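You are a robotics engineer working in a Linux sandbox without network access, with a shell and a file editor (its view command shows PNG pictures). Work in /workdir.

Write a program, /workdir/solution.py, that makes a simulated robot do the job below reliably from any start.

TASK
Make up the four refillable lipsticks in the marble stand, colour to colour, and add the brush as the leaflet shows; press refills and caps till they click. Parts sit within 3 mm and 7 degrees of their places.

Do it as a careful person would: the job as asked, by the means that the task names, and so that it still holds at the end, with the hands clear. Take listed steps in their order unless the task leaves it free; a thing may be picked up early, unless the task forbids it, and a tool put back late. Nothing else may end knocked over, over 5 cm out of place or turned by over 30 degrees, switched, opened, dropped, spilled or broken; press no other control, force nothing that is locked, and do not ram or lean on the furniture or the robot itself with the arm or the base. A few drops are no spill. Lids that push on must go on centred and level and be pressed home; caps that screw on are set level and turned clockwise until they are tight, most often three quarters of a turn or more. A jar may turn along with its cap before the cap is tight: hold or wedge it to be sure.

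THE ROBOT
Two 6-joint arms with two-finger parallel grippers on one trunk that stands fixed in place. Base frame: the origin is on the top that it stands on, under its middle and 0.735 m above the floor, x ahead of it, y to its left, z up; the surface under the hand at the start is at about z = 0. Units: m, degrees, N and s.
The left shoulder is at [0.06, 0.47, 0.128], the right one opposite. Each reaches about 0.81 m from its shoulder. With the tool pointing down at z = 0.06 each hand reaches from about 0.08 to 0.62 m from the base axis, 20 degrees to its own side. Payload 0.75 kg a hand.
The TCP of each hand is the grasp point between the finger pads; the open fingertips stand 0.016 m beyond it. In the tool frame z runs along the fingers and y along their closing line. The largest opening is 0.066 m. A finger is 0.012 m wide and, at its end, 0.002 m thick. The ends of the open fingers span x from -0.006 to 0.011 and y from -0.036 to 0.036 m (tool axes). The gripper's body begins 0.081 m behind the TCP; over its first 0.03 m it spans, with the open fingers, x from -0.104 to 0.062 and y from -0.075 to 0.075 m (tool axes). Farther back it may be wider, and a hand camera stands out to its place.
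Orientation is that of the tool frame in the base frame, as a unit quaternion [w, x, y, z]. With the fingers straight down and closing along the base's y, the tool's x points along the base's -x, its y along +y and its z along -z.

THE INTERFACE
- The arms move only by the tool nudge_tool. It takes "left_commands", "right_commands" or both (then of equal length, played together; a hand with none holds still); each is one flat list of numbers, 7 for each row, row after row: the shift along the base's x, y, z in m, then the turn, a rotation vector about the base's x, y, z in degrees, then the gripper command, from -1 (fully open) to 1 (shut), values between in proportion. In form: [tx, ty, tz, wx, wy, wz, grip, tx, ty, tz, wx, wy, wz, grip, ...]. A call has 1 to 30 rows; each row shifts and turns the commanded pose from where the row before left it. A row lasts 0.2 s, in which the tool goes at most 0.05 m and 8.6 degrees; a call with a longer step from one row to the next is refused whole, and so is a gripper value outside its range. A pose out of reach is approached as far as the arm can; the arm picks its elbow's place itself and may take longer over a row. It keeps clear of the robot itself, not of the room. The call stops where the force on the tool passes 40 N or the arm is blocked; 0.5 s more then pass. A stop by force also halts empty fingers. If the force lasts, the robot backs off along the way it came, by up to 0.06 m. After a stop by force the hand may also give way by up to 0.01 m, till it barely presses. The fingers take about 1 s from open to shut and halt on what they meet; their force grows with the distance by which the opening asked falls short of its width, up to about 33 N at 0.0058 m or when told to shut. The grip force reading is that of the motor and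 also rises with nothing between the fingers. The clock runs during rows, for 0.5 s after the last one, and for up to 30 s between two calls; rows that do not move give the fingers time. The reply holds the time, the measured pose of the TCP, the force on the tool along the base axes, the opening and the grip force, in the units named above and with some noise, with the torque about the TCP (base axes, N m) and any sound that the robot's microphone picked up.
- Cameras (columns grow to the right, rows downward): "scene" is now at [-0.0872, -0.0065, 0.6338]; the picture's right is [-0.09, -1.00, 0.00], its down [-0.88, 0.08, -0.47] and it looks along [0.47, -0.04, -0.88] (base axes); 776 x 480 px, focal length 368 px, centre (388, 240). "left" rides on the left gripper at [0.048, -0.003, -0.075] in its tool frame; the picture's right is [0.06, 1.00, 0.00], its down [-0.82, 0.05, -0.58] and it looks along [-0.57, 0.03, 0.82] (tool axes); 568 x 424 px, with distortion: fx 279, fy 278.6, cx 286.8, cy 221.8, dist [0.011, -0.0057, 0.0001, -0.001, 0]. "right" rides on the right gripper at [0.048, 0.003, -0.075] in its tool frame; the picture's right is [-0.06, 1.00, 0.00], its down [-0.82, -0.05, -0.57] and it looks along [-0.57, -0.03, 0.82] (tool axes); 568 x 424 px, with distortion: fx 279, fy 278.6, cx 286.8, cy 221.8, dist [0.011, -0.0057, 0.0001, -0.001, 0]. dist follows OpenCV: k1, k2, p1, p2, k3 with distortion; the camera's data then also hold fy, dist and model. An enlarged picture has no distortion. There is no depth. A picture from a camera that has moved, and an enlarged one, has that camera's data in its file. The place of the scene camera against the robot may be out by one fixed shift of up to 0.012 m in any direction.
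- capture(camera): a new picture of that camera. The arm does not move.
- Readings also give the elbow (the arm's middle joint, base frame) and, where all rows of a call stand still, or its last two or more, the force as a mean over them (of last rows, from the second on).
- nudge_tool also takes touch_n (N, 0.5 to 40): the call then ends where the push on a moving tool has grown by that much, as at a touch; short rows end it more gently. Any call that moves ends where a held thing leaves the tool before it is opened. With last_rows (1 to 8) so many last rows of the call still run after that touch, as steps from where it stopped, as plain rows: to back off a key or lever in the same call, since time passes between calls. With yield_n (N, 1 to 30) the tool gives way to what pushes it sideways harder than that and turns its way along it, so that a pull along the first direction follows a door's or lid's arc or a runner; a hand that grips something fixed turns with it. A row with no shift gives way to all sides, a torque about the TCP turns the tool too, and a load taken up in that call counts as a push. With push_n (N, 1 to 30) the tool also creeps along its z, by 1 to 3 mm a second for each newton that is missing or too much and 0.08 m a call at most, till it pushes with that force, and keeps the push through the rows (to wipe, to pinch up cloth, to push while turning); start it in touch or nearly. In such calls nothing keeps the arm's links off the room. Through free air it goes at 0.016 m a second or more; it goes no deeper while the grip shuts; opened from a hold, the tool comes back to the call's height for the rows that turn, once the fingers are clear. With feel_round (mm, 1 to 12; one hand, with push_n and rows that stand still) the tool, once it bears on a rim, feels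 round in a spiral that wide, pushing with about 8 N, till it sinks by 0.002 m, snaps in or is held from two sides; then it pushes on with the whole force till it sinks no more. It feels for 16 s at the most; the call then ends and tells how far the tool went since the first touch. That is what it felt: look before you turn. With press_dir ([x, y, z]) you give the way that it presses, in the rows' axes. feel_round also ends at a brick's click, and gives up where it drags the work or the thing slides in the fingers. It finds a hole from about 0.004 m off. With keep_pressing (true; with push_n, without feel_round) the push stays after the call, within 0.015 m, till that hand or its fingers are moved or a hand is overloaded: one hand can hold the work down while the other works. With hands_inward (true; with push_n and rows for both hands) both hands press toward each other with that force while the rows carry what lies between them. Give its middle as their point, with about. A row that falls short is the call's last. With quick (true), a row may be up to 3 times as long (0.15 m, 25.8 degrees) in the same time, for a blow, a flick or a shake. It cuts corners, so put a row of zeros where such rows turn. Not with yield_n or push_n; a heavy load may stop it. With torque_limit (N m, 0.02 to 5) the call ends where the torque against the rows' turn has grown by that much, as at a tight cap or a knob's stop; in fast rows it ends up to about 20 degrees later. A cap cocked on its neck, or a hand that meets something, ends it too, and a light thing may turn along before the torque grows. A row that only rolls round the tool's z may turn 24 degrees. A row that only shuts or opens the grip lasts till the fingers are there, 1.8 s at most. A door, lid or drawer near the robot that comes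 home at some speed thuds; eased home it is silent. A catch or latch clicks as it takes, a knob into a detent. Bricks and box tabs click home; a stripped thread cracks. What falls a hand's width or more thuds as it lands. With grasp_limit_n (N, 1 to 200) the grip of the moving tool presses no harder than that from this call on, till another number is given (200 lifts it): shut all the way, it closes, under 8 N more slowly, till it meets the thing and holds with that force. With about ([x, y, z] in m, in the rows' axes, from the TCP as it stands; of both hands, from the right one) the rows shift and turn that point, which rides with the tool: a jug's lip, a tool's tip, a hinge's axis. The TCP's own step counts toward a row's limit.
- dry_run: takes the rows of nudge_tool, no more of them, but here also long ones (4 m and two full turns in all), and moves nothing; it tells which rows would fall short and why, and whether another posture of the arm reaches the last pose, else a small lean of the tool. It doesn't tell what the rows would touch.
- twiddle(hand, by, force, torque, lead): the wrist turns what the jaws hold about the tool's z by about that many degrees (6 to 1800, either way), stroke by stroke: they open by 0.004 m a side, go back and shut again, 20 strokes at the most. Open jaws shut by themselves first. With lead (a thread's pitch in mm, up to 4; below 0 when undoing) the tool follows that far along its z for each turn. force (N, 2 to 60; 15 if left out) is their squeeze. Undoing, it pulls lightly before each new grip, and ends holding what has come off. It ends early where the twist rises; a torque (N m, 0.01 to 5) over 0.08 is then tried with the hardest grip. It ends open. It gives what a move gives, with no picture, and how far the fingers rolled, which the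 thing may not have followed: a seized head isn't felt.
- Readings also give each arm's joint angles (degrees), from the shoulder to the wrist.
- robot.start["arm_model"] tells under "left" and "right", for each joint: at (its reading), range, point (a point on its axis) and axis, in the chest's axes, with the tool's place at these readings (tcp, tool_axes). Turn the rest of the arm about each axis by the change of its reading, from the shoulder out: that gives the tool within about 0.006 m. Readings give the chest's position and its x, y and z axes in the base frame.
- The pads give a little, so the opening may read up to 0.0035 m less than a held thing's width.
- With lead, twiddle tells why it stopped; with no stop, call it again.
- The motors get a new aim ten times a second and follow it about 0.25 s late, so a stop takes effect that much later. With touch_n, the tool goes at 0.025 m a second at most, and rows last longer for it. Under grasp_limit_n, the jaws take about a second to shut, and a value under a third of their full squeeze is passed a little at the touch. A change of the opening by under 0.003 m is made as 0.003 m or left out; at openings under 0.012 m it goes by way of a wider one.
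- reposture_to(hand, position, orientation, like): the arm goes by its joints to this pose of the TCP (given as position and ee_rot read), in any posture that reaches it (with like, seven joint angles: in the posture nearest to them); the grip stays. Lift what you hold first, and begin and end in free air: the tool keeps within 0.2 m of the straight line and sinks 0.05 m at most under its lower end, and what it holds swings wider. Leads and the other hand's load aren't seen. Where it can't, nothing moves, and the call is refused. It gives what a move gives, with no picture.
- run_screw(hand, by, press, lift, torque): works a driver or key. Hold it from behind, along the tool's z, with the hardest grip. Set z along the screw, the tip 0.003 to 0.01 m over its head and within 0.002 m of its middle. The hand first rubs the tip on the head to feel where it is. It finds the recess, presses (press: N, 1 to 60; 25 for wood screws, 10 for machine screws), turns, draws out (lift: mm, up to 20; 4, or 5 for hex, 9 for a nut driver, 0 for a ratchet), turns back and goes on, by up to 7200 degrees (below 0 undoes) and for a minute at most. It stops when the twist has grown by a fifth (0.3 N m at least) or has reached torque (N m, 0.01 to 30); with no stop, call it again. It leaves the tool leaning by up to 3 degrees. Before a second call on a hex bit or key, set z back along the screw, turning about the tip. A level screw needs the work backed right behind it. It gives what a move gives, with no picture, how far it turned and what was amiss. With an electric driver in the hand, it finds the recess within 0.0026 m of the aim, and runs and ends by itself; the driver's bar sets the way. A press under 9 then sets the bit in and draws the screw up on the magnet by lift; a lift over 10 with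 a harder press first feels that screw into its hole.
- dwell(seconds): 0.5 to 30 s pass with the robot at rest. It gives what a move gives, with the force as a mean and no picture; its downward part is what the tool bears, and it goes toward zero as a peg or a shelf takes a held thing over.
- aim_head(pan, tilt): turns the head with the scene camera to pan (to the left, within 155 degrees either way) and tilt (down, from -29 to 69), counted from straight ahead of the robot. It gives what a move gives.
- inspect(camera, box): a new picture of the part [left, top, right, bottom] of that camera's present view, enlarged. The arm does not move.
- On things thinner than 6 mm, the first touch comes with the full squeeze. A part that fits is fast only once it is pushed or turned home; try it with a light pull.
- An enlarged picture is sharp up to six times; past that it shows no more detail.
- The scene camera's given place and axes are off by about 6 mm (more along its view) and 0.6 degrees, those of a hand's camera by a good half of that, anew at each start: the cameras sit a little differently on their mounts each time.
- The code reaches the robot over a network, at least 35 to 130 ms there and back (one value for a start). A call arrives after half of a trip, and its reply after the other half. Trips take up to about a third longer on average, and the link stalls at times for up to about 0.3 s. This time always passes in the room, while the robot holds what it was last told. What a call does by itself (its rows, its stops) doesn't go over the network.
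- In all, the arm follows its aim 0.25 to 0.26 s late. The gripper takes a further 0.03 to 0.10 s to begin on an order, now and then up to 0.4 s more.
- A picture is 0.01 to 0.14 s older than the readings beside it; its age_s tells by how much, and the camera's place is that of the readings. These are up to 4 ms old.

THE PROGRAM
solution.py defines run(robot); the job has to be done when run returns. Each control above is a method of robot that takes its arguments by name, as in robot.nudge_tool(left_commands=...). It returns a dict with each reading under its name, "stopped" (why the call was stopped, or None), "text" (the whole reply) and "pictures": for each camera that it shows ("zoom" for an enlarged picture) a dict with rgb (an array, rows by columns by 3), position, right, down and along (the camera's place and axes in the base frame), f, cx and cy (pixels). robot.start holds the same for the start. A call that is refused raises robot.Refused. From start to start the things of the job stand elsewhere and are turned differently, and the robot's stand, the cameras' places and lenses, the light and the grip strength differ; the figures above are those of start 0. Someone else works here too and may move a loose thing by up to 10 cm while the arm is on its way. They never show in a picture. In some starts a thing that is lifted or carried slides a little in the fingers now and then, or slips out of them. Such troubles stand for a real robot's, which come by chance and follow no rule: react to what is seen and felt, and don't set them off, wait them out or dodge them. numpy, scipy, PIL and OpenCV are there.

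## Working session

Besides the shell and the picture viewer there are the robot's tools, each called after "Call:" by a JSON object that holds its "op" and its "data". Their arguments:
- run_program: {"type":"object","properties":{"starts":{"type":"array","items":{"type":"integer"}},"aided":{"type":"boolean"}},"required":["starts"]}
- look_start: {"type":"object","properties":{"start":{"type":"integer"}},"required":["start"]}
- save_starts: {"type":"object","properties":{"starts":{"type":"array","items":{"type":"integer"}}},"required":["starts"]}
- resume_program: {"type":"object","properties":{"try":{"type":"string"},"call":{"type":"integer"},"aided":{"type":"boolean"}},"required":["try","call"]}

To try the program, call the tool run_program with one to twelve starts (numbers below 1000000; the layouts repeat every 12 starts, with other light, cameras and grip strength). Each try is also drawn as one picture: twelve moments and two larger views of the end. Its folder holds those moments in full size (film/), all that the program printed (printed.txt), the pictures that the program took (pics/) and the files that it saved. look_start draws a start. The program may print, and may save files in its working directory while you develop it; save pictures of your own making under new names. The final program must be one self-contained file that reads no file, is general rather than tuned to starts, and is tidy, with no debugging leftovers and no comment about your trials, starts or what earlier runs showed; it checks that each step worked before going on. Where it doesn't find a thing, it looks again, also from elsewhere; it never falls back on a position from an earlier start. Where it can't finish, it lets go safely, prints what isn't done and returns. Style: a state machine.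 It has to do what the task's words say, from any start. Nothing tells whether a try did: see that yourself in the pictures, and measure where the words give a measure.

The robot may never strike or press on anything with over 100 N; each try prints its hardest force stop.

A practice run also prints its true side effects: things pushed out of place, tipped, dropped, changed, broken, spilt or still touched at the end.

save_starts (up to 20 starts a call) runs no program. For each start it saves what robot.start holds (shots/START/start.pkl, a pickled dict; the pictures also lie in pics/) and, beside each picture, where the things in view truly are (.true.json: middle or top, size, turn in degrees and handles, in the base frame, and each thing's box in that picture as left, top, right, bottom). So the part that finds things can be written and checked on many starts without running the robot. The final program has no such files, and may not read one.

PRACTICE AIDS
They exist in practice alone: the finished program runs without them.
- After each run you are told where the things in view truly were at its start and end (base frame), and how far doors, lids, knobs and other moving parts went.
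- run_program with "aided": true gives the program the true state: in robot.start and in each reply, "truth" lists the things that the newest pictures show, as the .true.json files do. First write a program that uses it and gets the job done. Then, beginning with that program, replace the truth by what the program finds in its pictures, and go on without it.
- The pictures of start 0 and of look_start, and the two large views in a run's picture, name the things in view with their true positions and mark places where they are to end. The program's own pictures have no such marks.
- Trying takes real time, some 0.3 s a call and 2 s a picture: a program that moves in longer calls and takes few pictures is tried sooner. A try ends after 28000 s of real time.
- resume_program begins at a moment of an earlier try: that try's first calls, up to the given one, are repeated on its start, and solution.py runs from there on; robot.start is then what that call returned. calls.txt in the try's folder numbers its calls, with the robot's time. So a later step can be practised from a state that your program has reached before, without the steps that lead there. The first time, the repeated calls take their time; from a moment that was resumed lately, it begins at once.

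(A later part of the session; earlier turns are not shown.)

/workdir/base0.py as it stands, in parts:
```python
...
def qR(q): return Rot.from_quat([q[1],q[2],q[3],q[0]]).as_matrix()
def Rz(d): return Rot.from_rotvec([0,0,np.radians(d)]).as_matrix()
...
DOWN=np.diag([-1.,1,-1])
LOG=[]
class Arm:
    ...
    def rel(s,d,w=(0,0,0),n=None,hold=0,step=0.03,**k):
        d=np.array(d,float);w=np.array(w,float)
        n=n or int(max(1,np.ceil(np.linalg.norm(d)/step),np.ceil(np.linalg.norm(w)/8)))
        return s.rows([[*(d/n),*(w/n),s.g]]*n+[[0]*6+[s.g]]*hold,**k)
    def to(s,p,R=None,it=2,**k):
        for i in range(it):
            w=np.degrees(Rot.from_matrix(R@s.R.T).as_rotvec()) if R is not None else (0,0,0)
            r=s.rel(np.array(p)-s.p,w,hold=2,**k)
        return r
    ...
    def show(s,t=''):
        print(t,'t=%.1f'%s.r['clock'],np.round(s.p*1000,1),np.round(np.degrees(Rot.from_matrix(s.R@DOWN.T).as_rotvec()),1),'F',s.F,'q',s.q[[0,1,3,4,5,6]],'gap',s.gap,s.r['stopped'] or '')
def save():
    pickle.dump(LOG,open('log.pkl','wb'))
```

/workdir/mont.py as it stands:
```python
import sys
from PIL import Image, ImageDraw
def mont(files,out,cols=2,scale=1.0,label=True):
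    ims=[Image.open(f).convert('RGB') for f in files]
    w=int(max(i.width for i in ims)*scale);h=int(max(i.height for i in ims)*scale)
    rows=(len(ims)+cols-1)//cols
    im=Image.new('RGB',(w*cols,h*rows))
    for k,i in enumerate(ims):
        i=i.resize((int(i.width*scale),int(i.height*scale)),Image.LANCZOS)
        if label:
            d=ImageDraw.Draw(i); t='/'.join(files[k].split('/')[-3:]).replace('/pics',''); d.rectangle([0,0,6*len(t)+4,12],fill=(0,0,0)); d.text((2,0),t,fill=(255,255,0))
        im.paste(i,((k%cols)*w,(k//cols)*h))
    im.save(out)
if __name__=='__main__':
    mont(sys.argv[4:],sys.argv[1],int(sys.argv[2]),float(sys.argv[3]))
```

View /workdir/v/a.png

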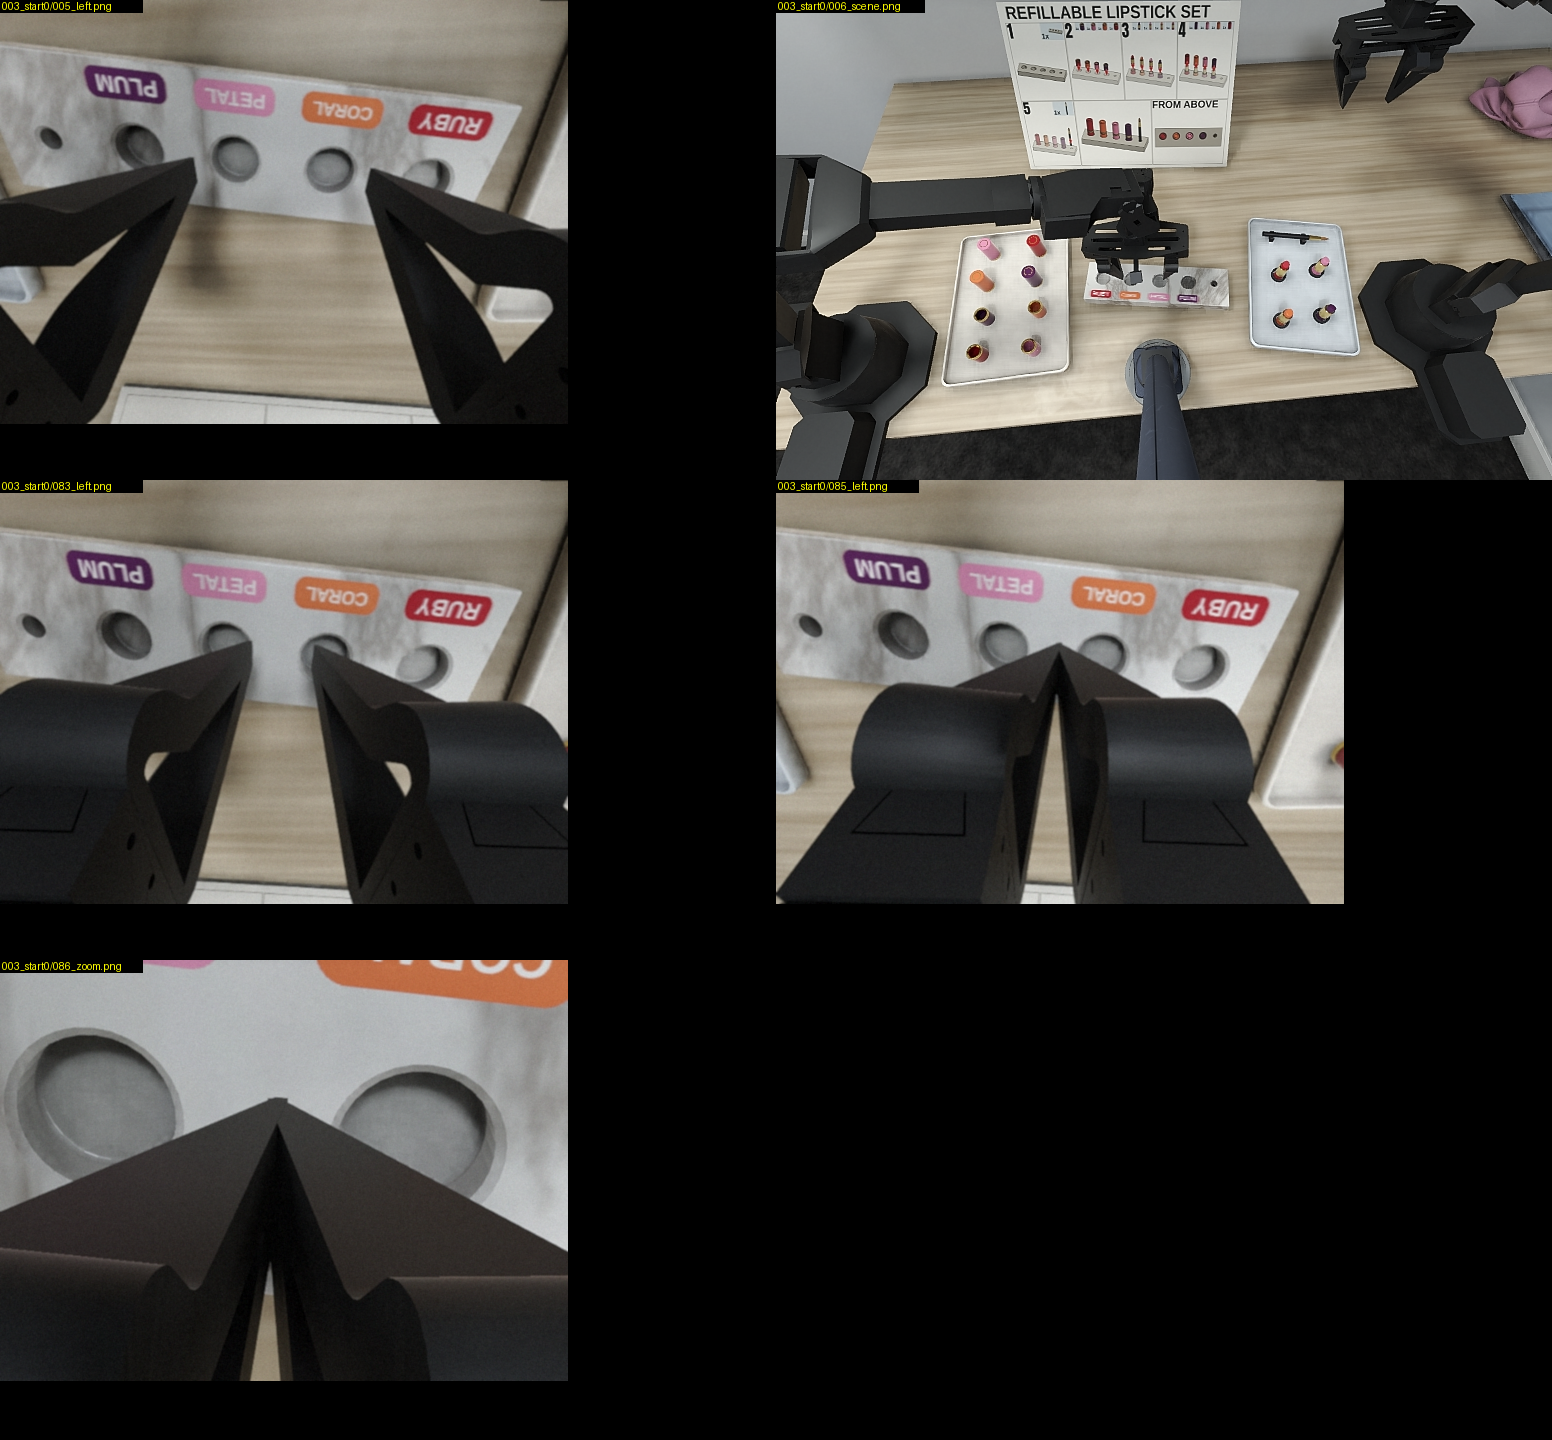

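```bash
cd /workdir; cat > kin0.py <<'E'
class Kin:
    """Forward and inverse kinematics of one arm, from robot.start["arm_model"]."""
    def __init__(s,model,chest):
        use=[i for i,(lo,hi) in enumerate(model['range']) if hi>lo]
        s.use=use
        s.at=np.radians(np.array(model['at'])[use]); s.rng=np.radians(np.array(model['range'])[use])
        s.pt=np.array(model['point'])[use]+chest
        ax=np.array(model['axis'])[use]; s.ax=ax/np.linalg.norm(ax,axis=1)[:,None]
        s.tcp=np.array(model['tcp'])+chest
        s.R0=Rot.from_matrix(np.array(model['tool_axes']).T).as_matrix()
    def fk(s,q,full=False):
        R=np.eye(3);t=np.zeros(3);P=[];A=[]
        Rs=Rot.from_rotvec(s.ax*(q-s.at)[:,None]).as_matrix()
        for j in range(6):
            P.append(R@s.pt[j]+t);A.append(R@s.ax[j])
            t=t+R@(s.pt[j]-Rs[j]@s.pt[j]);R=R@Rs[j]
        p=R@s.tcp+t;R=R@s.R0
        if not full: return p,R
        A=np.array(A);P=np.array(P)
        return p,R,np.vstack([np.cross(A,p-P).T,A.T]),P,A
    def ik(s,p,R,q):
        q=np.array(q,float)
        for i in range(60):
            a,B,J,_,_=s.fk(q,True)
            e=np.r_[p-a,Rot.from_matrix(R@B.T).as_rotvec()]
            if np.abs(e).max()<1e-7:break
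            d=np.linalg.solve(J.T@J+1e-6*np.eye(6),J.T@e); q+=d*min(1,0.3/np.abs(d).max())
        return q
E
cat > an1.py <<'E'
exec(open('base0.py').read());exec(open('kin0.py').read())
np.set_printoptions(precision=2,suppress=True,linewidth=200)
st=pickle.load(open('shots/0/start.pkl','rb'))
K=Kin(st['arm_model']['left'],np.array([0,0,0.128]))
log=pickle.load(open('runs/003_start0/log.pkl','rb'))
pc=np.array(st['left_position']);Rc=qR(st['left_ee_rot']);q=K.at
print(K.fk(q),pc,Rc)
for _,n,rows,k,r in log:
    if n!='left':continue
    for row in rows:
        pc=pc+row[:3];Rc=Rot.from_rotvec(np.radians(row[3:6])).as_matrix()@Rc
    qm=np.radians(np.array(r['left_joint angles'])[K.use])
    q=K.ik(np.array(r['left_position']),qR(r['left_ee_rot']),qm);qc=K.ik(pc,Rc,qm)
    J=K.fk(q,True)[2]
    tau=J.T@np.r_[r['left_force'],r['left_torque']]
    print(np.degrees(q),np.degrees(qc-q),tau,(pc-r['left_position'])*1000)
E
python3 an1.py | cut -c1-170 | head -70
```

```text
(array([0.34, 0.09, 0.22]), array([[-1.  ,  0.01, -0.01],
       [ 0.  ,  1.  ,  0.02],
       [ 0.01,  0.02, -1.  ]])) [0.34 0.09 0.22] [[-1.    0.01 -0.01]
 [ 0.01  1.    0.02]
 [ 0.01  0.02 -1.  ]]
[77.65 24.68 83.84 -0.44 71.   69.84] [-0.06  0.75 -0.07  0.48 -0.2  -0.3 ] [-0.42 -0.8  -0.46 -0.17  0.08 -0.01] [-1.  -0.6 -5.8]
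[77.62 25.23 83.97  0.11 70.59 69.87] [-0.09  0.98 -0.29  0.41  0.03 -0.64] [ 0.08 -0.77 -0.48  0.03  0.04  0.03] [-0.5 -0.6 -6.5]
[77.63 25.19 84.11  0.11 70.49 69.87] [-0.09  1.01 -0.42  0.41  0.13 -0.64] [ 0.3  -0.25 -0.24  0.13  0.01  0.03] [-0.4 -0.9 -6.1]
[77.67 25.26 84.13  0.08 70.52 69.93] [-0.14  0.95 -0.44  0.44  0.1  -0.7 ] [-0.03 -0.87 -0.56  0.01  0.03  0.05] [-0.1 -1.1 -5.5]
[77.68 25.24 84.22  0.08 70.45 69.82] [-0.15  0.97 -0.54  0.44  0.17 -0.59] [ 0.34 -0.15  0.04  0.15  0.14  0.05] [ 0.  -1.3 -5.2]
[77.64 25.32 84.12  0.16 70.6  69.75] [-0.11  0.88 -0.44  0.36  0.02 -0.53] [ 0.17 -0.54 -0.47  0.06 -0.07  0.04] [ 0.  -1.4 -5. ]
[77.64 25.37 84.06  0.16 70.61 69.75] [-0.22  0.87 -0.45  0.36  0.03 -0.64] [-0.16 -0.63 -0.3  -0.08  0.1   0.04] [ 0.9 -1.2 -4.9]
[77.64 25.38 84.08  0.16 70.58 69.63] [-0.34  0.9  -0.53  0.36  0.09 -0.64] [ 0.18 -0.62 -0.23  0.06  0.18  0.06] [ 1.9 -1.2 -4.7]
[77.63 25.38 84.13  0.16 70.54 69.4 ] [-0.46  0.95 -0.65  0.36  0.17 -0.53] [ 0.25 -0.13  0.52  0.12  0.5   0.06] [ 2.9 -1.3 -4.5]
[77.56 25.48 84.09  0.13 70.59 69.34] [-0.5   0.89 -0.67  0.39  0.14 -0.58] [0.1  0.25 0.57 0.03 0.33 0.03] [ 3.2 -1.5 -3.9]
[77.45 25.49 84.05  0.13 70.62 69.23] [-0.51  0.92 -0.7   0.39  0.14 -0.59] [ 0.19 -0.47  0.03  0.09  0.25  0.07] [ 3.3 -1.6 -4. ]
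[77.38 25.47 84.12  0.13 70.57 69.15] [-0.56  0.98 -0.85  0.39  0.22 -0.63] [-0.36 -0.24  0.13 -0.16  0.23  0.02] [ 3.8 -1.9 -3.8]
[77.35 25.47 84.15  0.13 70.54 69.13] [-0.42  0.94 -0.8   0.39  0.22 -0.5 ] [-0.15 -0.2  -0.11 -0.09  0.07  0.01] [ 2.6 -2.  -3.7]
[77.35 25.47 84.16  0.13 70.53 69.13] [-0.3   0.89 -0.74  0.39  0.2  -0.38] [ 0.64 -0.51 -0.39  0.2  -0.01 -0.02] [ 1.6 -2.  -3.6]
[77.34 25.51 84.14  0.13 70.51 69.12] [-0.17  0.82 -0.66  0.39  0.19 -0.25] [-0.06 -0.95 -0.8  -0.08 -0.11 -0.03] [ 0.5 -1.9 -3.4]
[77.33 25.44 84.27  0.16 70.34 69.1 ] [-0.03  0.84 -0.71  0.36  0.34 -0.11] [-0.16 -0.77 -1.07 -0.13 -0.41 -0.03] [-0.5 -1.9 -3.3]
[77.33 25.52 84.2   0.13 70.44 69.11] [ 0.09  0.72 -0.58  0.4   0.21  0.  ] [-0.13 -0.9  -1.08 -0.16 -0.43 -0.05] [-1.6 -2.  -3. ]
[77.33 25.49 84.29  0.13 70.38 69.34] [ 0.2   0.71 -0.6   0.4   0.24 -0.11] [-0.24 -0.46 -0.7  -0.17 -0.31 -0.07] [-2.5 -2.2 -2.8]
[77.35 25.51 84.3   0.24 70.38 69.43] [ 0.31  0.65 -0.55  0.28  0.21 -0.08] [ 0.18 -0.81 -1.3  -0.02 -0.56 -0.09] [-3.  -2.2 -2.6]
[77.55 25.5  84.5   0.21 70.3  69.65] [ 0.22  0.62 -0.69  0.32  0.27 -0.18] [ 0.45 -0.26 -1.29  0.09 -0.79 -0.1 ] [-2.3 -2.6 -1.7]
[77.6  25.49 84.54  0.21 70.27 69.7 ] [ 0.29  0.6  -0.66  0.32  0.27 -0.11] [ 0.14 -0.37 -1.   -0.02 -0.52 -0.07] [-2.9 -2.6 -1.6]
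[77.85 25.53 84.51  0.06 70.34 70.  ] [ 0.16  0.52 -0.57  0.47  0.18 -0.29] [-0.32 -0.53 -1.16 -0.18 -0.58 -0.07] [-2.4 -2.4 -1.4]
[77.86 25.51 84.55  0.06 70.32 70.  ] [ 0.03  0.58 -0.67  0.47  0.22 -0.42] [-0.02 -0.26 -0.27 -0.02 -0.12 -0.04] [-1.3 -2.5 -1.4]
[77.86 25.51 84.56  0.06 70.31 70.  ] [-0.09  0.61 -0.74  0.46  0.26 -0.54] [ 0.02 -0.47 -0.5   0.01 -0.2  -0.  ] [-0.3 -2.5 -1.3]
[77.87 25.51 84.56  0.06 70.3  70.02] [-0.22  0.65 -0.81  0.46  0.29 -0.67] [ 0.01 -0.02 -0.06  0.01 -0.08 -0.  ] [ 0.8 -2.5 -1.3]
[77.87 25.49 84.59  0.06 70.29 70.01] [-0.34  0.71 -0.91  0.46  0.33 -0.79] [0.7  0.35 0.47 0.34 0.13 0.09] [ 1.8 -2.6 -1.3]
[77.85 25.49 84.62  0.06 70.27 69.89] [-0.35  0.54 -0.64  0.46  0.24 -0.68] [ 0.53 -0.28 -0.81  0.24 -0.48  0.04] [ 1.7 -1.7 -1.2]
[77.81 25.51 84.66  0.14 70.34 69.81] [-0.33  0.33 -0.38  0.38  0.04 -0.64] [ 0.12 -0.59 -1.39  0.04 -0.73  0.03] [ 1.7 -1.2 -0.8]
[77.84 25.49 85.    0.11 70.13 69.86] [-0.39  0.17 -0.42  0.41  0.13 -0.71] [ 0.42 -0.33 -1.48  0.19 -0.88  0.02] [ 2.1 -1.2  0.7]
[77.77 25.47 85.27  0.19 70.03 69.75] [-0.34  0.02 -0.4   0.33  0.12 -0.64] [ 0.35 -0.44 -2.06  0.18 -1.29  0.04] [ 2.  -1.3  1.8]
[77.79 25.4  85.65  0.16 69.83 69.78] [-0.39 -0.1  -0.48  0.37  0.2  -0.69] [-0.19  0.2  -1.35 -0.05 -1.03  0.04] [ 2.3 -1.5  3.1]
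[77.76 25.42 85.85  0.21 69.85 69.74] [-0.39 -0.3  -0.39  0.32  0.07 -0.68] [ 0.56  0.06 -1.84  0.24 -1.32  0.05] [ 2.5 -1.7  4.3]
[77.75 25.42 85.84  0.21 69.87 69.61] [-0.35 -0.12 -0.67  0.32  0.16 -0.52] [ 0.34 -0.18 -1.04  0.14 -0.66  0.05] [ 2.4 -2.7  4.2]
[77.74 25.34 85.94  0.24 69.73 69.59] [-0.31  0.14 -1.07  0.28  0.42 -0.47] [ 0.49  0.49 -0.06  0.16 -0.29  0.01] [ 2.4 -3.7  4.1]
[77.74 25.37 85.87  0.21 69.9  69.61] [-0.29  0.3  -1.29  0.32  0.37 -0.46] [ 0.01  0.87  0.57 -0.01 -0.06  0.05] [ 2.4 -4.9  3.9]
[77.76 25.41 85.72  0.17 70.11 69.63] [-0.28  0.43 -1.44  0.35  0.27 -0.46] [0.03 0.95 1.53 0.04 0.62 0.03] [ 2.4 -5.9  3.5]
[77.77 25.38 85.6   0.12 70.01 69.66] [-0.26  0.64 -1.62  0.4   0.49 -0.46] [0.19 0.8  1.62 0.12 0.8  0.04] [ 2.1 -5.9  2.7]
[77.73 25.37 85.22  0.19 70.18 69.6 ] [-0.2   0.83 -1.54  0.33  0.44 -0.37] [-0.21  1.01  2.07 -0.05  1.    0.03] [ 1.7 -5.5  0.8]
[77.72 25.4  85.14  0.19 70.23 69.59] [-0.16  0.98 -1.75  0.33  0.5  -0.34] [ 0.34  0.58  1.87  0.12  1.07 -0.02] [ 1.6 -6.3  0.6]
[77.78 25.46 84.73  0.11 70.44 69.68] [-0.19  1.1  -1.64  0.41  0.42 -0.4 ] [ 0.15  0.58  2.13  0.04  1.3  -0.02] [ 1.5 -5.9 -0.9]
[77.77 25.72 84.22  0.11 70.69 69.67] [-0.16  1.03 -1.44  0.41  0.29 -0.36] [-0.11  0.5   2.11 -0.07  1.33  0.  ] [ 1.1 -5.4 -1.3]
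[77.76 25.68 84.27  0.14 70.57 69.65] [-0.12  1.25 -1.79  0.38  0.53 -0.31] [-0.19  0.89  2.06 -0.08  1.11 -0.01] [ 1.1 -6.2 -1.4]
[77.76 25.71 84.19  0.14 70.61 69.64] [-0.14  1.04 -1.41  0.38  0.36 -0.33] [-0.06  0.64  2.09 -0.    1.23  0.03] [ 1.  -5.  -1.5]
[77.76 25.73 84.16  0.14 70.63 69.65] [-0.17  0.84 -1.08  0.38  0.23 -0.36] [ 0.05 -0.21  0.22 -0.01  0.29 -0.03] [ 1.  -3.9 -1.5]
[77.77 25.71 84.23  0.06 70.43 69.69] [-0.22  0.67 -0.85  0.46  0.31 -0.44] [-0.03 -0.4  -0.51 -0.06 -0.14  0.  ] [ 0.8 -2.6 -1.3]
[77.73 25.74 84.21  0.18 70.46 69.72] [-0.19  0.46 -0.52  0.35  0.16 -0.49] [ 0.19 -0.48 -0.91  0.06 -0.44  0.  ] [ 0.8 -1.6 -1.2]
[77.72 25.72 84.24  0.18 70.45 69.72] [-0.19  0.41 -0.64  0.35  0.33 -0.49] [ 0.04 -0.37 -0.92  0.04 -0.54  0.02] [ 0.8 -1.7 -0.2]
[77.77 25.66 84.36  0.14 70.5  69.77] [-0.24  0.41 -0.86  0.38  0.44 -0.54] [ 0.04  0.   -0.49 -0.04 -0.43 -0.01] [ 1.2 -2.4  0.9]
[77.78 25.65 84.37  0.11 70.6  69.8 ] [-0.25  0.35 -0.97  0.41  0.49 -0.57] [-0.18 -0.39 -1.15 -0.07 -0.72  0.04] [ 1.3 -2.8  1.9]
[77.73 25.66 84.32  0.16 70.9  69.73] [-0.2   0.28 -1.01  0.36  0.36 -0.5 ] [ 0.25  0.37 -0.18  0.12 -0.35  0.03] [ 1.2 -3.6  2.7]
[77.73 25.68 84.27  0.2  71.18 69.71] [-0.2   0.19 -1.06  0.32  0.24 -0.48] [-0.1   0.55  0.35 -0.04 -0.03 -0.01] [ 1.5 -4.3  3.6]
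[77.72 25.59 84.37  0.24 71.06 69.69] [-0.18  0.21 -1.25  0.28  0.52 -0.45] [-0.15  0.22 -0.29 -0.08 -0.36  0.02] [ 1.5 -4.3  4.4]
[77.72 25.59 84.36  0.24 71.07 69.69] [-0.18  0.29 -1.14  0.28  0.34 -0.45] [-0.02 -0.07 -0.45 -0.02 -0.29  0.03] [ 1.5 -4.3  3.3]
[77.7  25.57 84.37  0.27 70.97 69.66] [-0.16  0.37 -1.06  0.25  0.28 -0.42] [-0.05 -0.26 -0.9  -0.04 -0.49  0.01] [ 1.4 -4.   2.2]
[77.71 25.6  84.33  0.19 70.84 69.7 ] [-0.18  0.4  -0.93  0.33  0.26 -0.46] [-0.03 -0.21 -1.01 -0.   -0.6  -0.01] [ 1.1 -3.4  1.3]
[77.72 25.52 84.42  0.14 70.58 69.72] [-0.19  0.54 -0.92  0.38  0.36 -0.49] [-0.13 -0.34 -0.68 -0.08 -0.32 -0.02] [ 0.9 -2.9  0.1]
[77.72 25.58 84.32  0.14 70.61 69.72] [-0.18  0.55 -0.73  0.38  0.17 -0.49] [-0.04  0.05 -0.63 -0.01 -0.45  0.01] [ 0.8 -2.6 -0.9]
[77.71 25.57 84.36  0.14 70.59 69.72] [-0.18  0.63 -0.68  0.38  0.03 -0.49] [ 0.41 -0.11 -0.55  0.12 -0.3  -0.02] [ 0.8 -2.7 -1.8]
[77.73 25.63 84.41  0.09 70.23 69.75] [-0.2   0.64 -0.64  0.43  0.23 -0.52] [-0.17 -0.62 -1.16 -0.07 -0.54 -0.  ] [ 0.6 -1.8 -2.1]
[77.67 25.58 84.5   0.24 70.1  69.64] [-0.14  0.75 -0.64  0.28  0.2  -0.41] [ 0.01 -0.67 -0.98  0.01 -0.38 -0.02] [ 0.6 -1.8 -3. ]
[77.7  25.58 84.55  0.16 69.92 69.7 ] [-0.17  0.82 -0.59  0.36  0.23 -0.47] [ 0.09 -0.48 -0.88  0.03 -0.39  0.  ] [ 0.5 -1.4 -3.8]
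[77.69 25.57 84.63  0.2  69.74 69.68] [-0.16  0.91 -0.58  0.33  0.25 -0.45] [ 0.13 -0.79 -1.1   0.07 -0.43  0.02] [ 0.5 -1.2 -4.5]
[77.71 25.59 84.69  0.16 69.76 69.7 ] [-0.18  0.81 -0.73  0.36  0.38 -0.48] [-0.09 -0.98 -1.51 -0.04 -0.64 -0.03] [ 0.6 -1.6 -3. ]
[77.7  25.65 84.57  0.21 70.07 69.68] [-0.17  0.68 -0.7   0.31  0.23 -0.45] [ 0.34 -0.43 -0.22  0.16  0.02  0.02] [ 0.8 -2.1 -2.1]
[77.69 25.59 84.7   0.21 70.01 69.67] [-0.16  0.68 -0.92  0.31  0.45 -0.44] [ 0.12 -0.38 -0.59  0.07 -0.32  0.05] [ 0.8 -2.5 -1. ]
```

```bash
cd /workdir; cat > an2.py <<'E'
import numpy as np,cv2,json
from scipy.ndimage import map_coordinates
im=cv2.imread('runs/002_start0/pics/002_zoom.png');c=json.load(open('runs/002_start0/pics/002_zoom.json'));print(c)
src=np.float32([[69.3,105.5],[733.8,140.5],[739.2,318.5],[40.8,280.5]])
S=6
dst=np.float32([[0,0],[250,0],[250,70],[0,70]])*S+30-0.5
H=cv2.getPerspectiveTransform(src,dst)
o=cv2.warpPerspective(im,H,(250*S+60,70*S+60),flags=cv2.INTER_CUBIC)
for x in range(0,251,5): cv2.line(o,(30+x*S,10 if x%25==0 else 20),(30+x*S,28),(0,0,255),1)
for y in range(0,71,5): cv2.line(o,(10 if y%10==5 else 20,30+y*S),(28,30+y*S),(0,0,255),1)
cv2.imwrite('v/a.png',o)
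E
python3 an2.py
```

```text
{'position': [-0.0872, -0.0065, 0.6338], 'right': [-0.0895, -0.996, 0.0], 'down': [-0.8774, 0.0788, -0.4732], 'along': [0.4713, -0.0423, -0.8809], 'f': 1765.9, 'cx': 426.4, 'cy': -0.0, 'age_s': 0.02}
```

View /workdir/v/a.png

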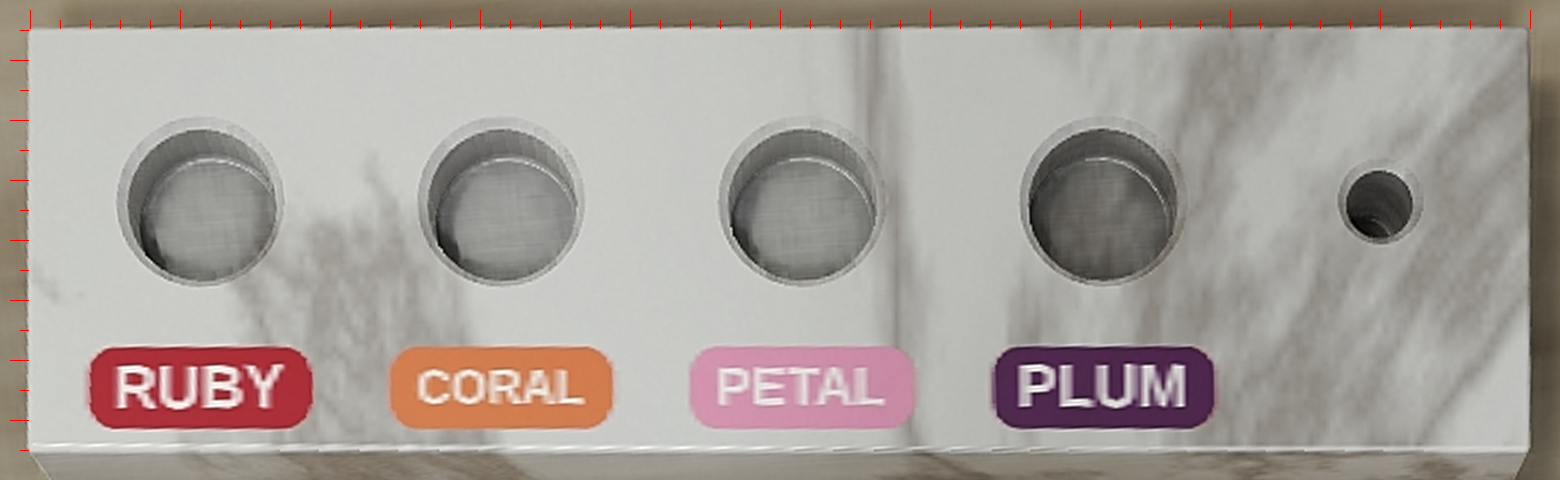

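```bash
cd /workdir; cat >> base0.py <<'E'
def pic(robot,A,box=None,tag=''):
    r=robot.capture(camera=A.n) if box is None else robot.inspect(camera=A.n,box=box)
    p=list(r['pictures'].values())[0]
    LOG.append(('pic',A.n,tag,p,{a:b for a,b in A.r.items() if a!='pictures'},{a:b for a,b in r.items() if a!='pictures'}))
    return p
E
cat > e.py <<'E'
def run(robot):
    L=Arm(robot,'left');R=Arm(robot,'right')
    R.rel([0,-0.15,0])
    L.to([0.16,0.015,0.075],DOWN@Rz(8)); L.show('at')
    pic(robot,L,tag='stand'); pic(robot,L,[0,0,568,424],tag='stand')
    for d in ([8,0,0],[-16,0,0],[8,0,0],[0,8,0],[0,-16,0],[0,8,0],[0,0,15],[0,0,-15]):
        L.rel(np.array(d)/1000,hold=3); L.show(); pic(robot,L,tag='stand')
    L.to([0.16,0.07,0.10],DOWN@Rz(8));pic(robot,L,tag='stand')
    L.to([0.16,-0.06,0.10],DOWN@Rz(8));pic(robot,L,tag='stand')
    L.to([0.16,0.0,0.10],DOWN@Rz(-20));pic(robot,L,tag='stand')
    L.to([0.16,0.0,0.10],DOWN@Rz(35));pic(robot,L,tag='stand')
    L.to([0.123,0.197,0.10],DOWN);L.show();pic(robot,L,tag='case')
    L.to([0.123,0.197,0.065],DOWN);L.show();pic(robot,L,tag='case');pic(robot,L,[190,70,380,212],tag='case')
    L.to([0.123,0.197,0.1],DOWN)
    L.to([0.058,0.287,0.08],DOWN);L.show();pic(robot,L,tag='case')
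    L.to([0.058,0.287,0.1],DOWN)
    L.to([0.18,0.207,0.085],DOWN);L.show();pic(robot,L,tag='cap');pic(robot,L,[190,70,380,212],tag='cap')
    L.to([0.25,0.3,0.2],DOWN)
    R.to([0.16,-0.02,0.10],DOWN@Rz(8));R.show();pic(robot,R,tag='stand')
    R.to([0.16,-0.06,0.075],DOWN@Rz(8));R.show();pic(robot,R,tag='stand')
    R.to([0.16,0.06,0.075],DOWN@Rz(8));R.show();pic(robot,R,tag='stand')
    R.to([0.16,-0.02,0.12],DOWN,it=1)
    R.to([0.154,-0.234,0.12],DOWN,it=1)
    R.to([0.154,-0.234,0.09],DOWN);R.show();pic(robot,R,tag='refill');pic(robot,R,[190,70,380,212],tag='refill')
    R.to([0.225,-0.28,0.09],DOWN@Rz(90));R.show();pic(robot,R,tag='brush')
    save()
E
cat base0.py e.py > solution.py
```

```text
(no output)
```

Call:
{"op": "run_program", "data": {"starts": [0,7]}}

```text
start 0: the program ran to its end; ended at 72 s after 71 calls; force stops 0; side effects: none; picture: runs/004_start0/film.png
truly, at the start (base frame, m): marble stand middle [0.15, -0.011, 0.013], turned -98.0 degrees; lipstick case middle [0.058, 0.287, 0.019], turned -88.0 degrees; lipstick case middle [0.123, 0.197, 0.019], turned -88.0 degrees; lipstick case middle [0.059, 0.202, 0.019], turned -88.0 degrees; lipstick case middle [0.118, 0.284, 0.019], turned -88.0 degrees; short lip brush middle [0.225, -0.282, 0.017], turned -10.0 degrees; lipstick refill middle [0.154, -0.234, 0.032], turned -100.0 degrees; refill case cap middle [0.241, 0.203, 0.028], turned -88.0 degrees; lipstick refill middle [0.07, -0.219, 0.032], turned -50.0 degrees; refill case cap middle [0.18, 0.293, 0.028], turned -88.0 degrees; lipstick refill middle [0.156, -0.306, 0.032], turned 0.0 degrees; refill case cap middle [0.242, 0.289, 0.028], turned -88.0 degrees; lipstick refill middle [0.072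, -0.29, 0.032], turned 50.0 degrees; refill case cap middle [0.181, 0.207, 0.028], turned -88.0 degrees; refill leaflet middle [0.523, 0.021, 0.133], turned -94.0 degrees; case tray middle [0.15, 0.246, 0.008], turned -88.0 degrees
truly, at the end (base frame, m): marble stand middle [0.15, -0.011, 0.013], turned -98.0 degrees; lipstick case middle [0.058, 0.287, 0.019], turned -88.0 degrees; lipstick case middle [0.123, 0.197, 0.019], turned -88.0 degrees; lipstick case middle [0.059, 0.202, 0.019], turned -88.0 degrees; lipstick case middle [0.118, 0.284, 0.019], turned -88.0 degrees; short lip brush middle [0.225, -0.282, 0.017], turned -10.0 degrees; lipstick refill middle [0.154, -0.234, 0.032], turned -100.0 degrees; refill case cap middle [0.241, 0.203, 0.028], turned -88.0 degrees; lipstick refill middle [0.07, -0.219, 0.032], turned -50.0 degrees; refill case cap middle [0.18, 0.293, 0.028], turned -88.0 degrees; lipstick refill middle [0.156, -0.306, 0.032], turned 0.0 degrees; refill case cap middle [0.242, 0.289, 0.028], turned -88.0 degrees; lipstick refill middle [0.072, -0.29, 0.032], turned 50.0 degrees; refill case cap middle [0.181, 0.207, 0.028], turned -88.0 degrees; refill tray middle [0.138, -0.267, 0.009], turned -100.0 degrees; case tray middle [0.15, 0.246, 0.008], turned -88.0 degrees
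at t=5.5 [159.5  15.   75.7] [-0.2  0.  -7.7] F [-0.2 -0.2  1.8] q [77.6 25.2 84.   0.1 70.6 69.8] gap 0.0659 
 t=7.0 [163.3  16.2  73.3] [ 0.1  0.1 -8.1] F [0.  2.3 0.9] q [77.1 25.5 84.   0.1 70.6 68.9] gap 0.0659 
 t=8.4 [153.   16.6  70. ] [ 0.5  0.1 -7.9] F [ 0.9 -3.2  0. ] q [78.4 25.5 84.7  0.1 70.3 70.3] gap 0.0659 
 t=9.9 [156.1  17.3  70. ] [ 0.5  0.1 -8.1] F [-1.  2.  0.] q [77.9 25.5 84.7  0.1 70.3 69.8] gap 0.0659 
 t=11.3 [155.8  24.4  64.4] [ 1.1  0.5 -8.1] F [ 1.8 -7.1 -0.7] q [77.8 25.  86.6  0.1 69.6 69.7] gap 0.0659 
 t=12.7 [158.3  12.4  69.4] [ 0.6  0.2 -8.1] F [-1.1  6.3 -2. ] q [77.8 26.6 82.9  0.1 71.1 69.7] gap 0.0659 
 t=14.1 [157.2  16.6  63.3] [ 1.   0.5 -8.1] F [ 1.3 -7.1  0.8] q [77.8 26.5 84.3  0.1 70.3 69.7] gap 0.0659 
 t=15.5 [156.8  20.1  74.5] [ 1.7  0.6 -8.1] F [-0.3  0.9 -3.3] q [77.8 25.6 83.6  0.1 72.7 69.7] gap 0.0659 
 t=17.0 [157.7  15.4  71.7] [ 0.1  0.1 -8.1] F [ 0.8 -3.4  1. ] q [77.8 25.6 84.2  0.1 70.4 69.7] gap 0.0659 
 t=33.2 [121.8 197.4 102.5] [-0.5 -0.6  0. ] F [ 0.3 -2.5  1.4] q [ 77.6  -9.7 125.7  -0.5  63.5  77.8] gap 0.0659 
 t=35.8 [122.7 196.6  65.1] [ 0.  -0.1  0. ] F [ 0.6 -0.9  2.5] q [ 77.1  -5.3 129.3   0.   56.   77.1] gap 0.0659 
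 t=41.3 [ 58.4 286.8  82. ] [-0.5 -0.1  0. ] F [ 0.2 -0.4  2.2] q [ 90.5 -27.  145.    0.   61.6  90.5] gap 0.0659 
 t=46.8 [180.7 205.7  85.1] [-0.1  0.3 -0.1] F [-2.5  3.3  0.1] q [ 65.2  -5.7 125.2   0.4  60.6  64.9] gap 0.0659 
 t=55.0 [158.3 -18.5  99. ] [-0.1 -0.3 -7.9] F [-0.7 -6.4 -0.2] q [77.9 23.3 82.4 -0.3 74.4 85.8] gap 0.0659 
 t=57.7 [160.5 -58.3  74.9] [ 0.   0.2 -7.7] F [ 1.4  6.6 -0.3] q [76.2 17.9 95.8  0.3 66.3 83.7] gap 0.0659 
 t=60.7 [161.6  60.   74.5] [-0.2  0.  -8.1] F [-1.5 -8.7 -1.5] q [79.1 41.3 56.3  0.  82.6 87.2] gap 0.0659 
 t=67.6 [ 154.5 -234.8   89.1] [-0.1  0.2  0.2] F [-0.3 -0.3  1.4] q [ 68.  -12.8 131.7   0.2  61.3  67.7] gap 0.0659 
 t=72.2 [ 224.2 -281.3   87.4] [ -0.8  -0.1 -90.3] F [-0.9 -0.1 -1.8] q [ 49.  -13.  132.2   0.   61.4 139.3] gap 0.0659

start 7: the program ran to its end; ended at 73 s after 71 calls; force stops 0; side effects: none; picture: runs/004_start7/film.png
truly, at the start (base frame, m): marble stand middle [0.15, -0.023, 0.013], turned -117.0 degrees; lipstick case middle [0.087, 0.287, 0.019], turned -92.0 degrees; lipstick case middle [0.146, 0.192, 0.019], turned -92.0 degrees; lipstick case middle [0.082, 0.202, 0.019], turned -92.0 degrees; lipstick case middle [0.147, 0.28, 0.019], turned -92.0 degrees; short lip brush middle [0.239, -0.274, 0.017], turned -3.0 degrees; lipstick refill middle [0.161, -0.236, 0.032], turned -93.0 degrees; refill case cap middle [0.264, 0.19, 0.028], turned -92.0 degrees; lipstick refill middle [0.077, -0.232, 0.032], turned -43.0 degrees; refill case cap middle [0.209, 0.284, 0.028], turned -92.0 degrees; lipstick refill middle [0.173, -0.307, 0.032], turned 7.0 degrees; refill case cap middle [0.271, 0.276, 0.028], turned -92.0 degrees; lipstick refill middle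 [0.088, -0.303, 0.032], turned 57.0 degrees; refill case cap middle [0.204, 0.198, 0.028], turned -92.0 degrees; refill leaflet middle [0.456, 0.022, 0.133], turned -87.0 degrees; refill tray middle [0.15, -0.271, 0.009], turned -93.0 degrees
truly, at the end (base frame, m): marble stand middle [0.15, -0.023, 0.013], turned -117.0 degrees; lipstick case middle [0.087, 0.287, 0.019], turned -92.0 degrees; lipstick case middle [0.146, 0.192, 0.019], turned -92.0 degrees; lipstick case middle [0.082, 0.202, 0.019], turned -92.0 degrees; lipstick case middle [0.147, 0.28, 0.019], turned -92.0 degrees; short lip brush middle [0.239, -0.274, 0.017], turned -3.0 degrees; lipstick refill middle [0.161, -0.236, 0.032], turned -93.0 degrees; refill case cap middle [0.264, 0.19, 0.028], turned -92.0 degrees; lipstick refill middle [0.077, -0.232, 0.032], turned -43.0 degrees; refill case cap middle [0.209, 0.284, 0.028], turned -92.0 degrees; lipstick refill middle [0.173, -0.307, 0.032], turned 7.0 degrees; refill case cap middle [0.271, 0.276, 0.028], turned -92.0 degrees; lipstick refill middle [0.088, -0.303, 0.032], turned 57.0 degrees; refill case cap middle [0.204, 0.198, 0.028], turned -92.0 degrees; refill tray middle [0.15, -0.271, 0.009], turned -93.0 degrees; case tray middle [0.175, 0.239, 0.008], turned -92.0 degrees
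at t=5.3 [158.5  16.2  73.7] [ 0.1  0.1 -8.1] F [-1.8  1.4  0. ] q [77.7 25.3 84.2  0.1 70.6 69.6] gap 0.066 
 t=6.8 [166.6  19.   71.2] [ 0.6  0.2 -7.7] F [-1.7  5.6 -0.4] q [76.7 25.7 84.1  0.1 70.9 68.9] gap 0.066 
 t=8.2 [153.3  16.8  69.6] [ 0.7  0.2 -8. ] F [ 1.3 -4.5  0.6] q [78.3 25.7 84.4  0.1 70.7 70.2] gap 0.066 
 t=9.6 [158.9  18.2  69.7] [ 0.7  0.3 -7.6] F [-0.8  0.5  0.6] q [77.7 25.7 84.4  0.1 70.7 69.9] gap 0.066 
 t=11.1 [158.   24.9  65.1] [ 1.3  0.5 -7.7] F [ 1.1 -6.9 -0.1] q [77.6 25.1 86.3  0.1 69.9 69.8] gap 0.066 
 t=12.5 [160.5  12.5  70.1] [ 0.6  0.2 -7.7] F [-1.2  6.2  0. ] q [77.6 26.7 82.6  0.1 71.4 69.8] gap 0.066 
 t=13.9 [159.7  17.1  63.1] [ 1.4  0.6 -7.7] F [ 0.9 -6.4 -0.5] q [77.6 26.7 84.   0.1 70.6 69.8] gap 0.066 
 t=15.3 [158.6  21.2  73.5] [ 1.9  0.7 -7.7] F [ 0.  -0.3 -3.8] q [77.6 25.7 83.6  0.1 72.8 69.8] gap 0.066 
 t=16.8 [159.9  16.4  70.2] [ 0.5  0.1 -7.7] F [ 1.4 -3.3  0.4] q [77.6 25.7 84.2  0.1 70.5 69.8] gap 0.066 
 t=32.9 [121.8 195.9 101.2] [ 0.  -0.3  0.3] F [-0.1 -3.7  0.7] q [ 77.4  -9.  125.3  -0.3  63.7  77.8] gap 0.066 
 t=35.5 [123.5 201.2  61.1] [ 0.8  0.  -0.2] F [-0.6  3.7  0. ] q [ 7.680e+01 -5.100e+00  1.299e+02 -1.000e-01  5.600e+01  7.670e+01] gap 0.066 
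 t=41.0 [ 58.3 286.8  81.9] [-0.6 -0.1  0. ] F [1.1 0.6 2.6] q [ 9.060e+01 -2.710e+01  1.451e+02 -1.000e-01  6.140e+01  9.060e+01] gap 0.066 
 t=46.5 [180.5 205.8  85.4] [-0.3  0.3  0. ] F [-2.2  3.8 -1.4] q [ 65.2  -5.9 125.4   0.6  60.4  64.8] gap 0.066 
 t=55.3 [156.8 -20.4 100.1] [-0.2 -0.2 -8. ] F [-0.8 -4.7 -0.4] q [77.9 23.  82.8 -0.2 74.5 86. ] gap 0.066 
 t=57.9 [160.3 -59.5  76.1] [ 0.   0.3 -8.1] F [ 0.5  5.3 -1.1] q [76.1 17.7 95.9  0.4 66.5 84. ] gap 0.066 
 t=60.9 [160.   61.   74.4] [-0.1 -0.3 -8. ] F [-1.4 -8.9  0. ] q [79.5 41.4 56.2 -0.3 82.5 87.5] gap 0.066 
 t=68.0 [ 154.2 -235.7   89.3] [-0.1  0.2 -0.2] F [ 1.4 -0.6  1.3] q [ 68.  -13.  131.9   0.2  61.4  68. ] gap 0.066 
 t=72.6 [ 223.5 -280.7   88.1] [ -0.5  -0.3 -90.6] F [-0.1  0.5 -1.4] q [ 4.930e+01 -1.320e+01  1.323e+02 -1.000e-01  6.130e+01  1.399e+02] gap 0.066
```

```bash
cd /workdir; ls runs; P=$(ls -d runs/*start0 | tail -1)/pics;  python3 mont.py v/a.png 3 1 $(ls $P/*.png | tail -12)
```

```text
002_start0
003_start0
004_start0
004_start7
```

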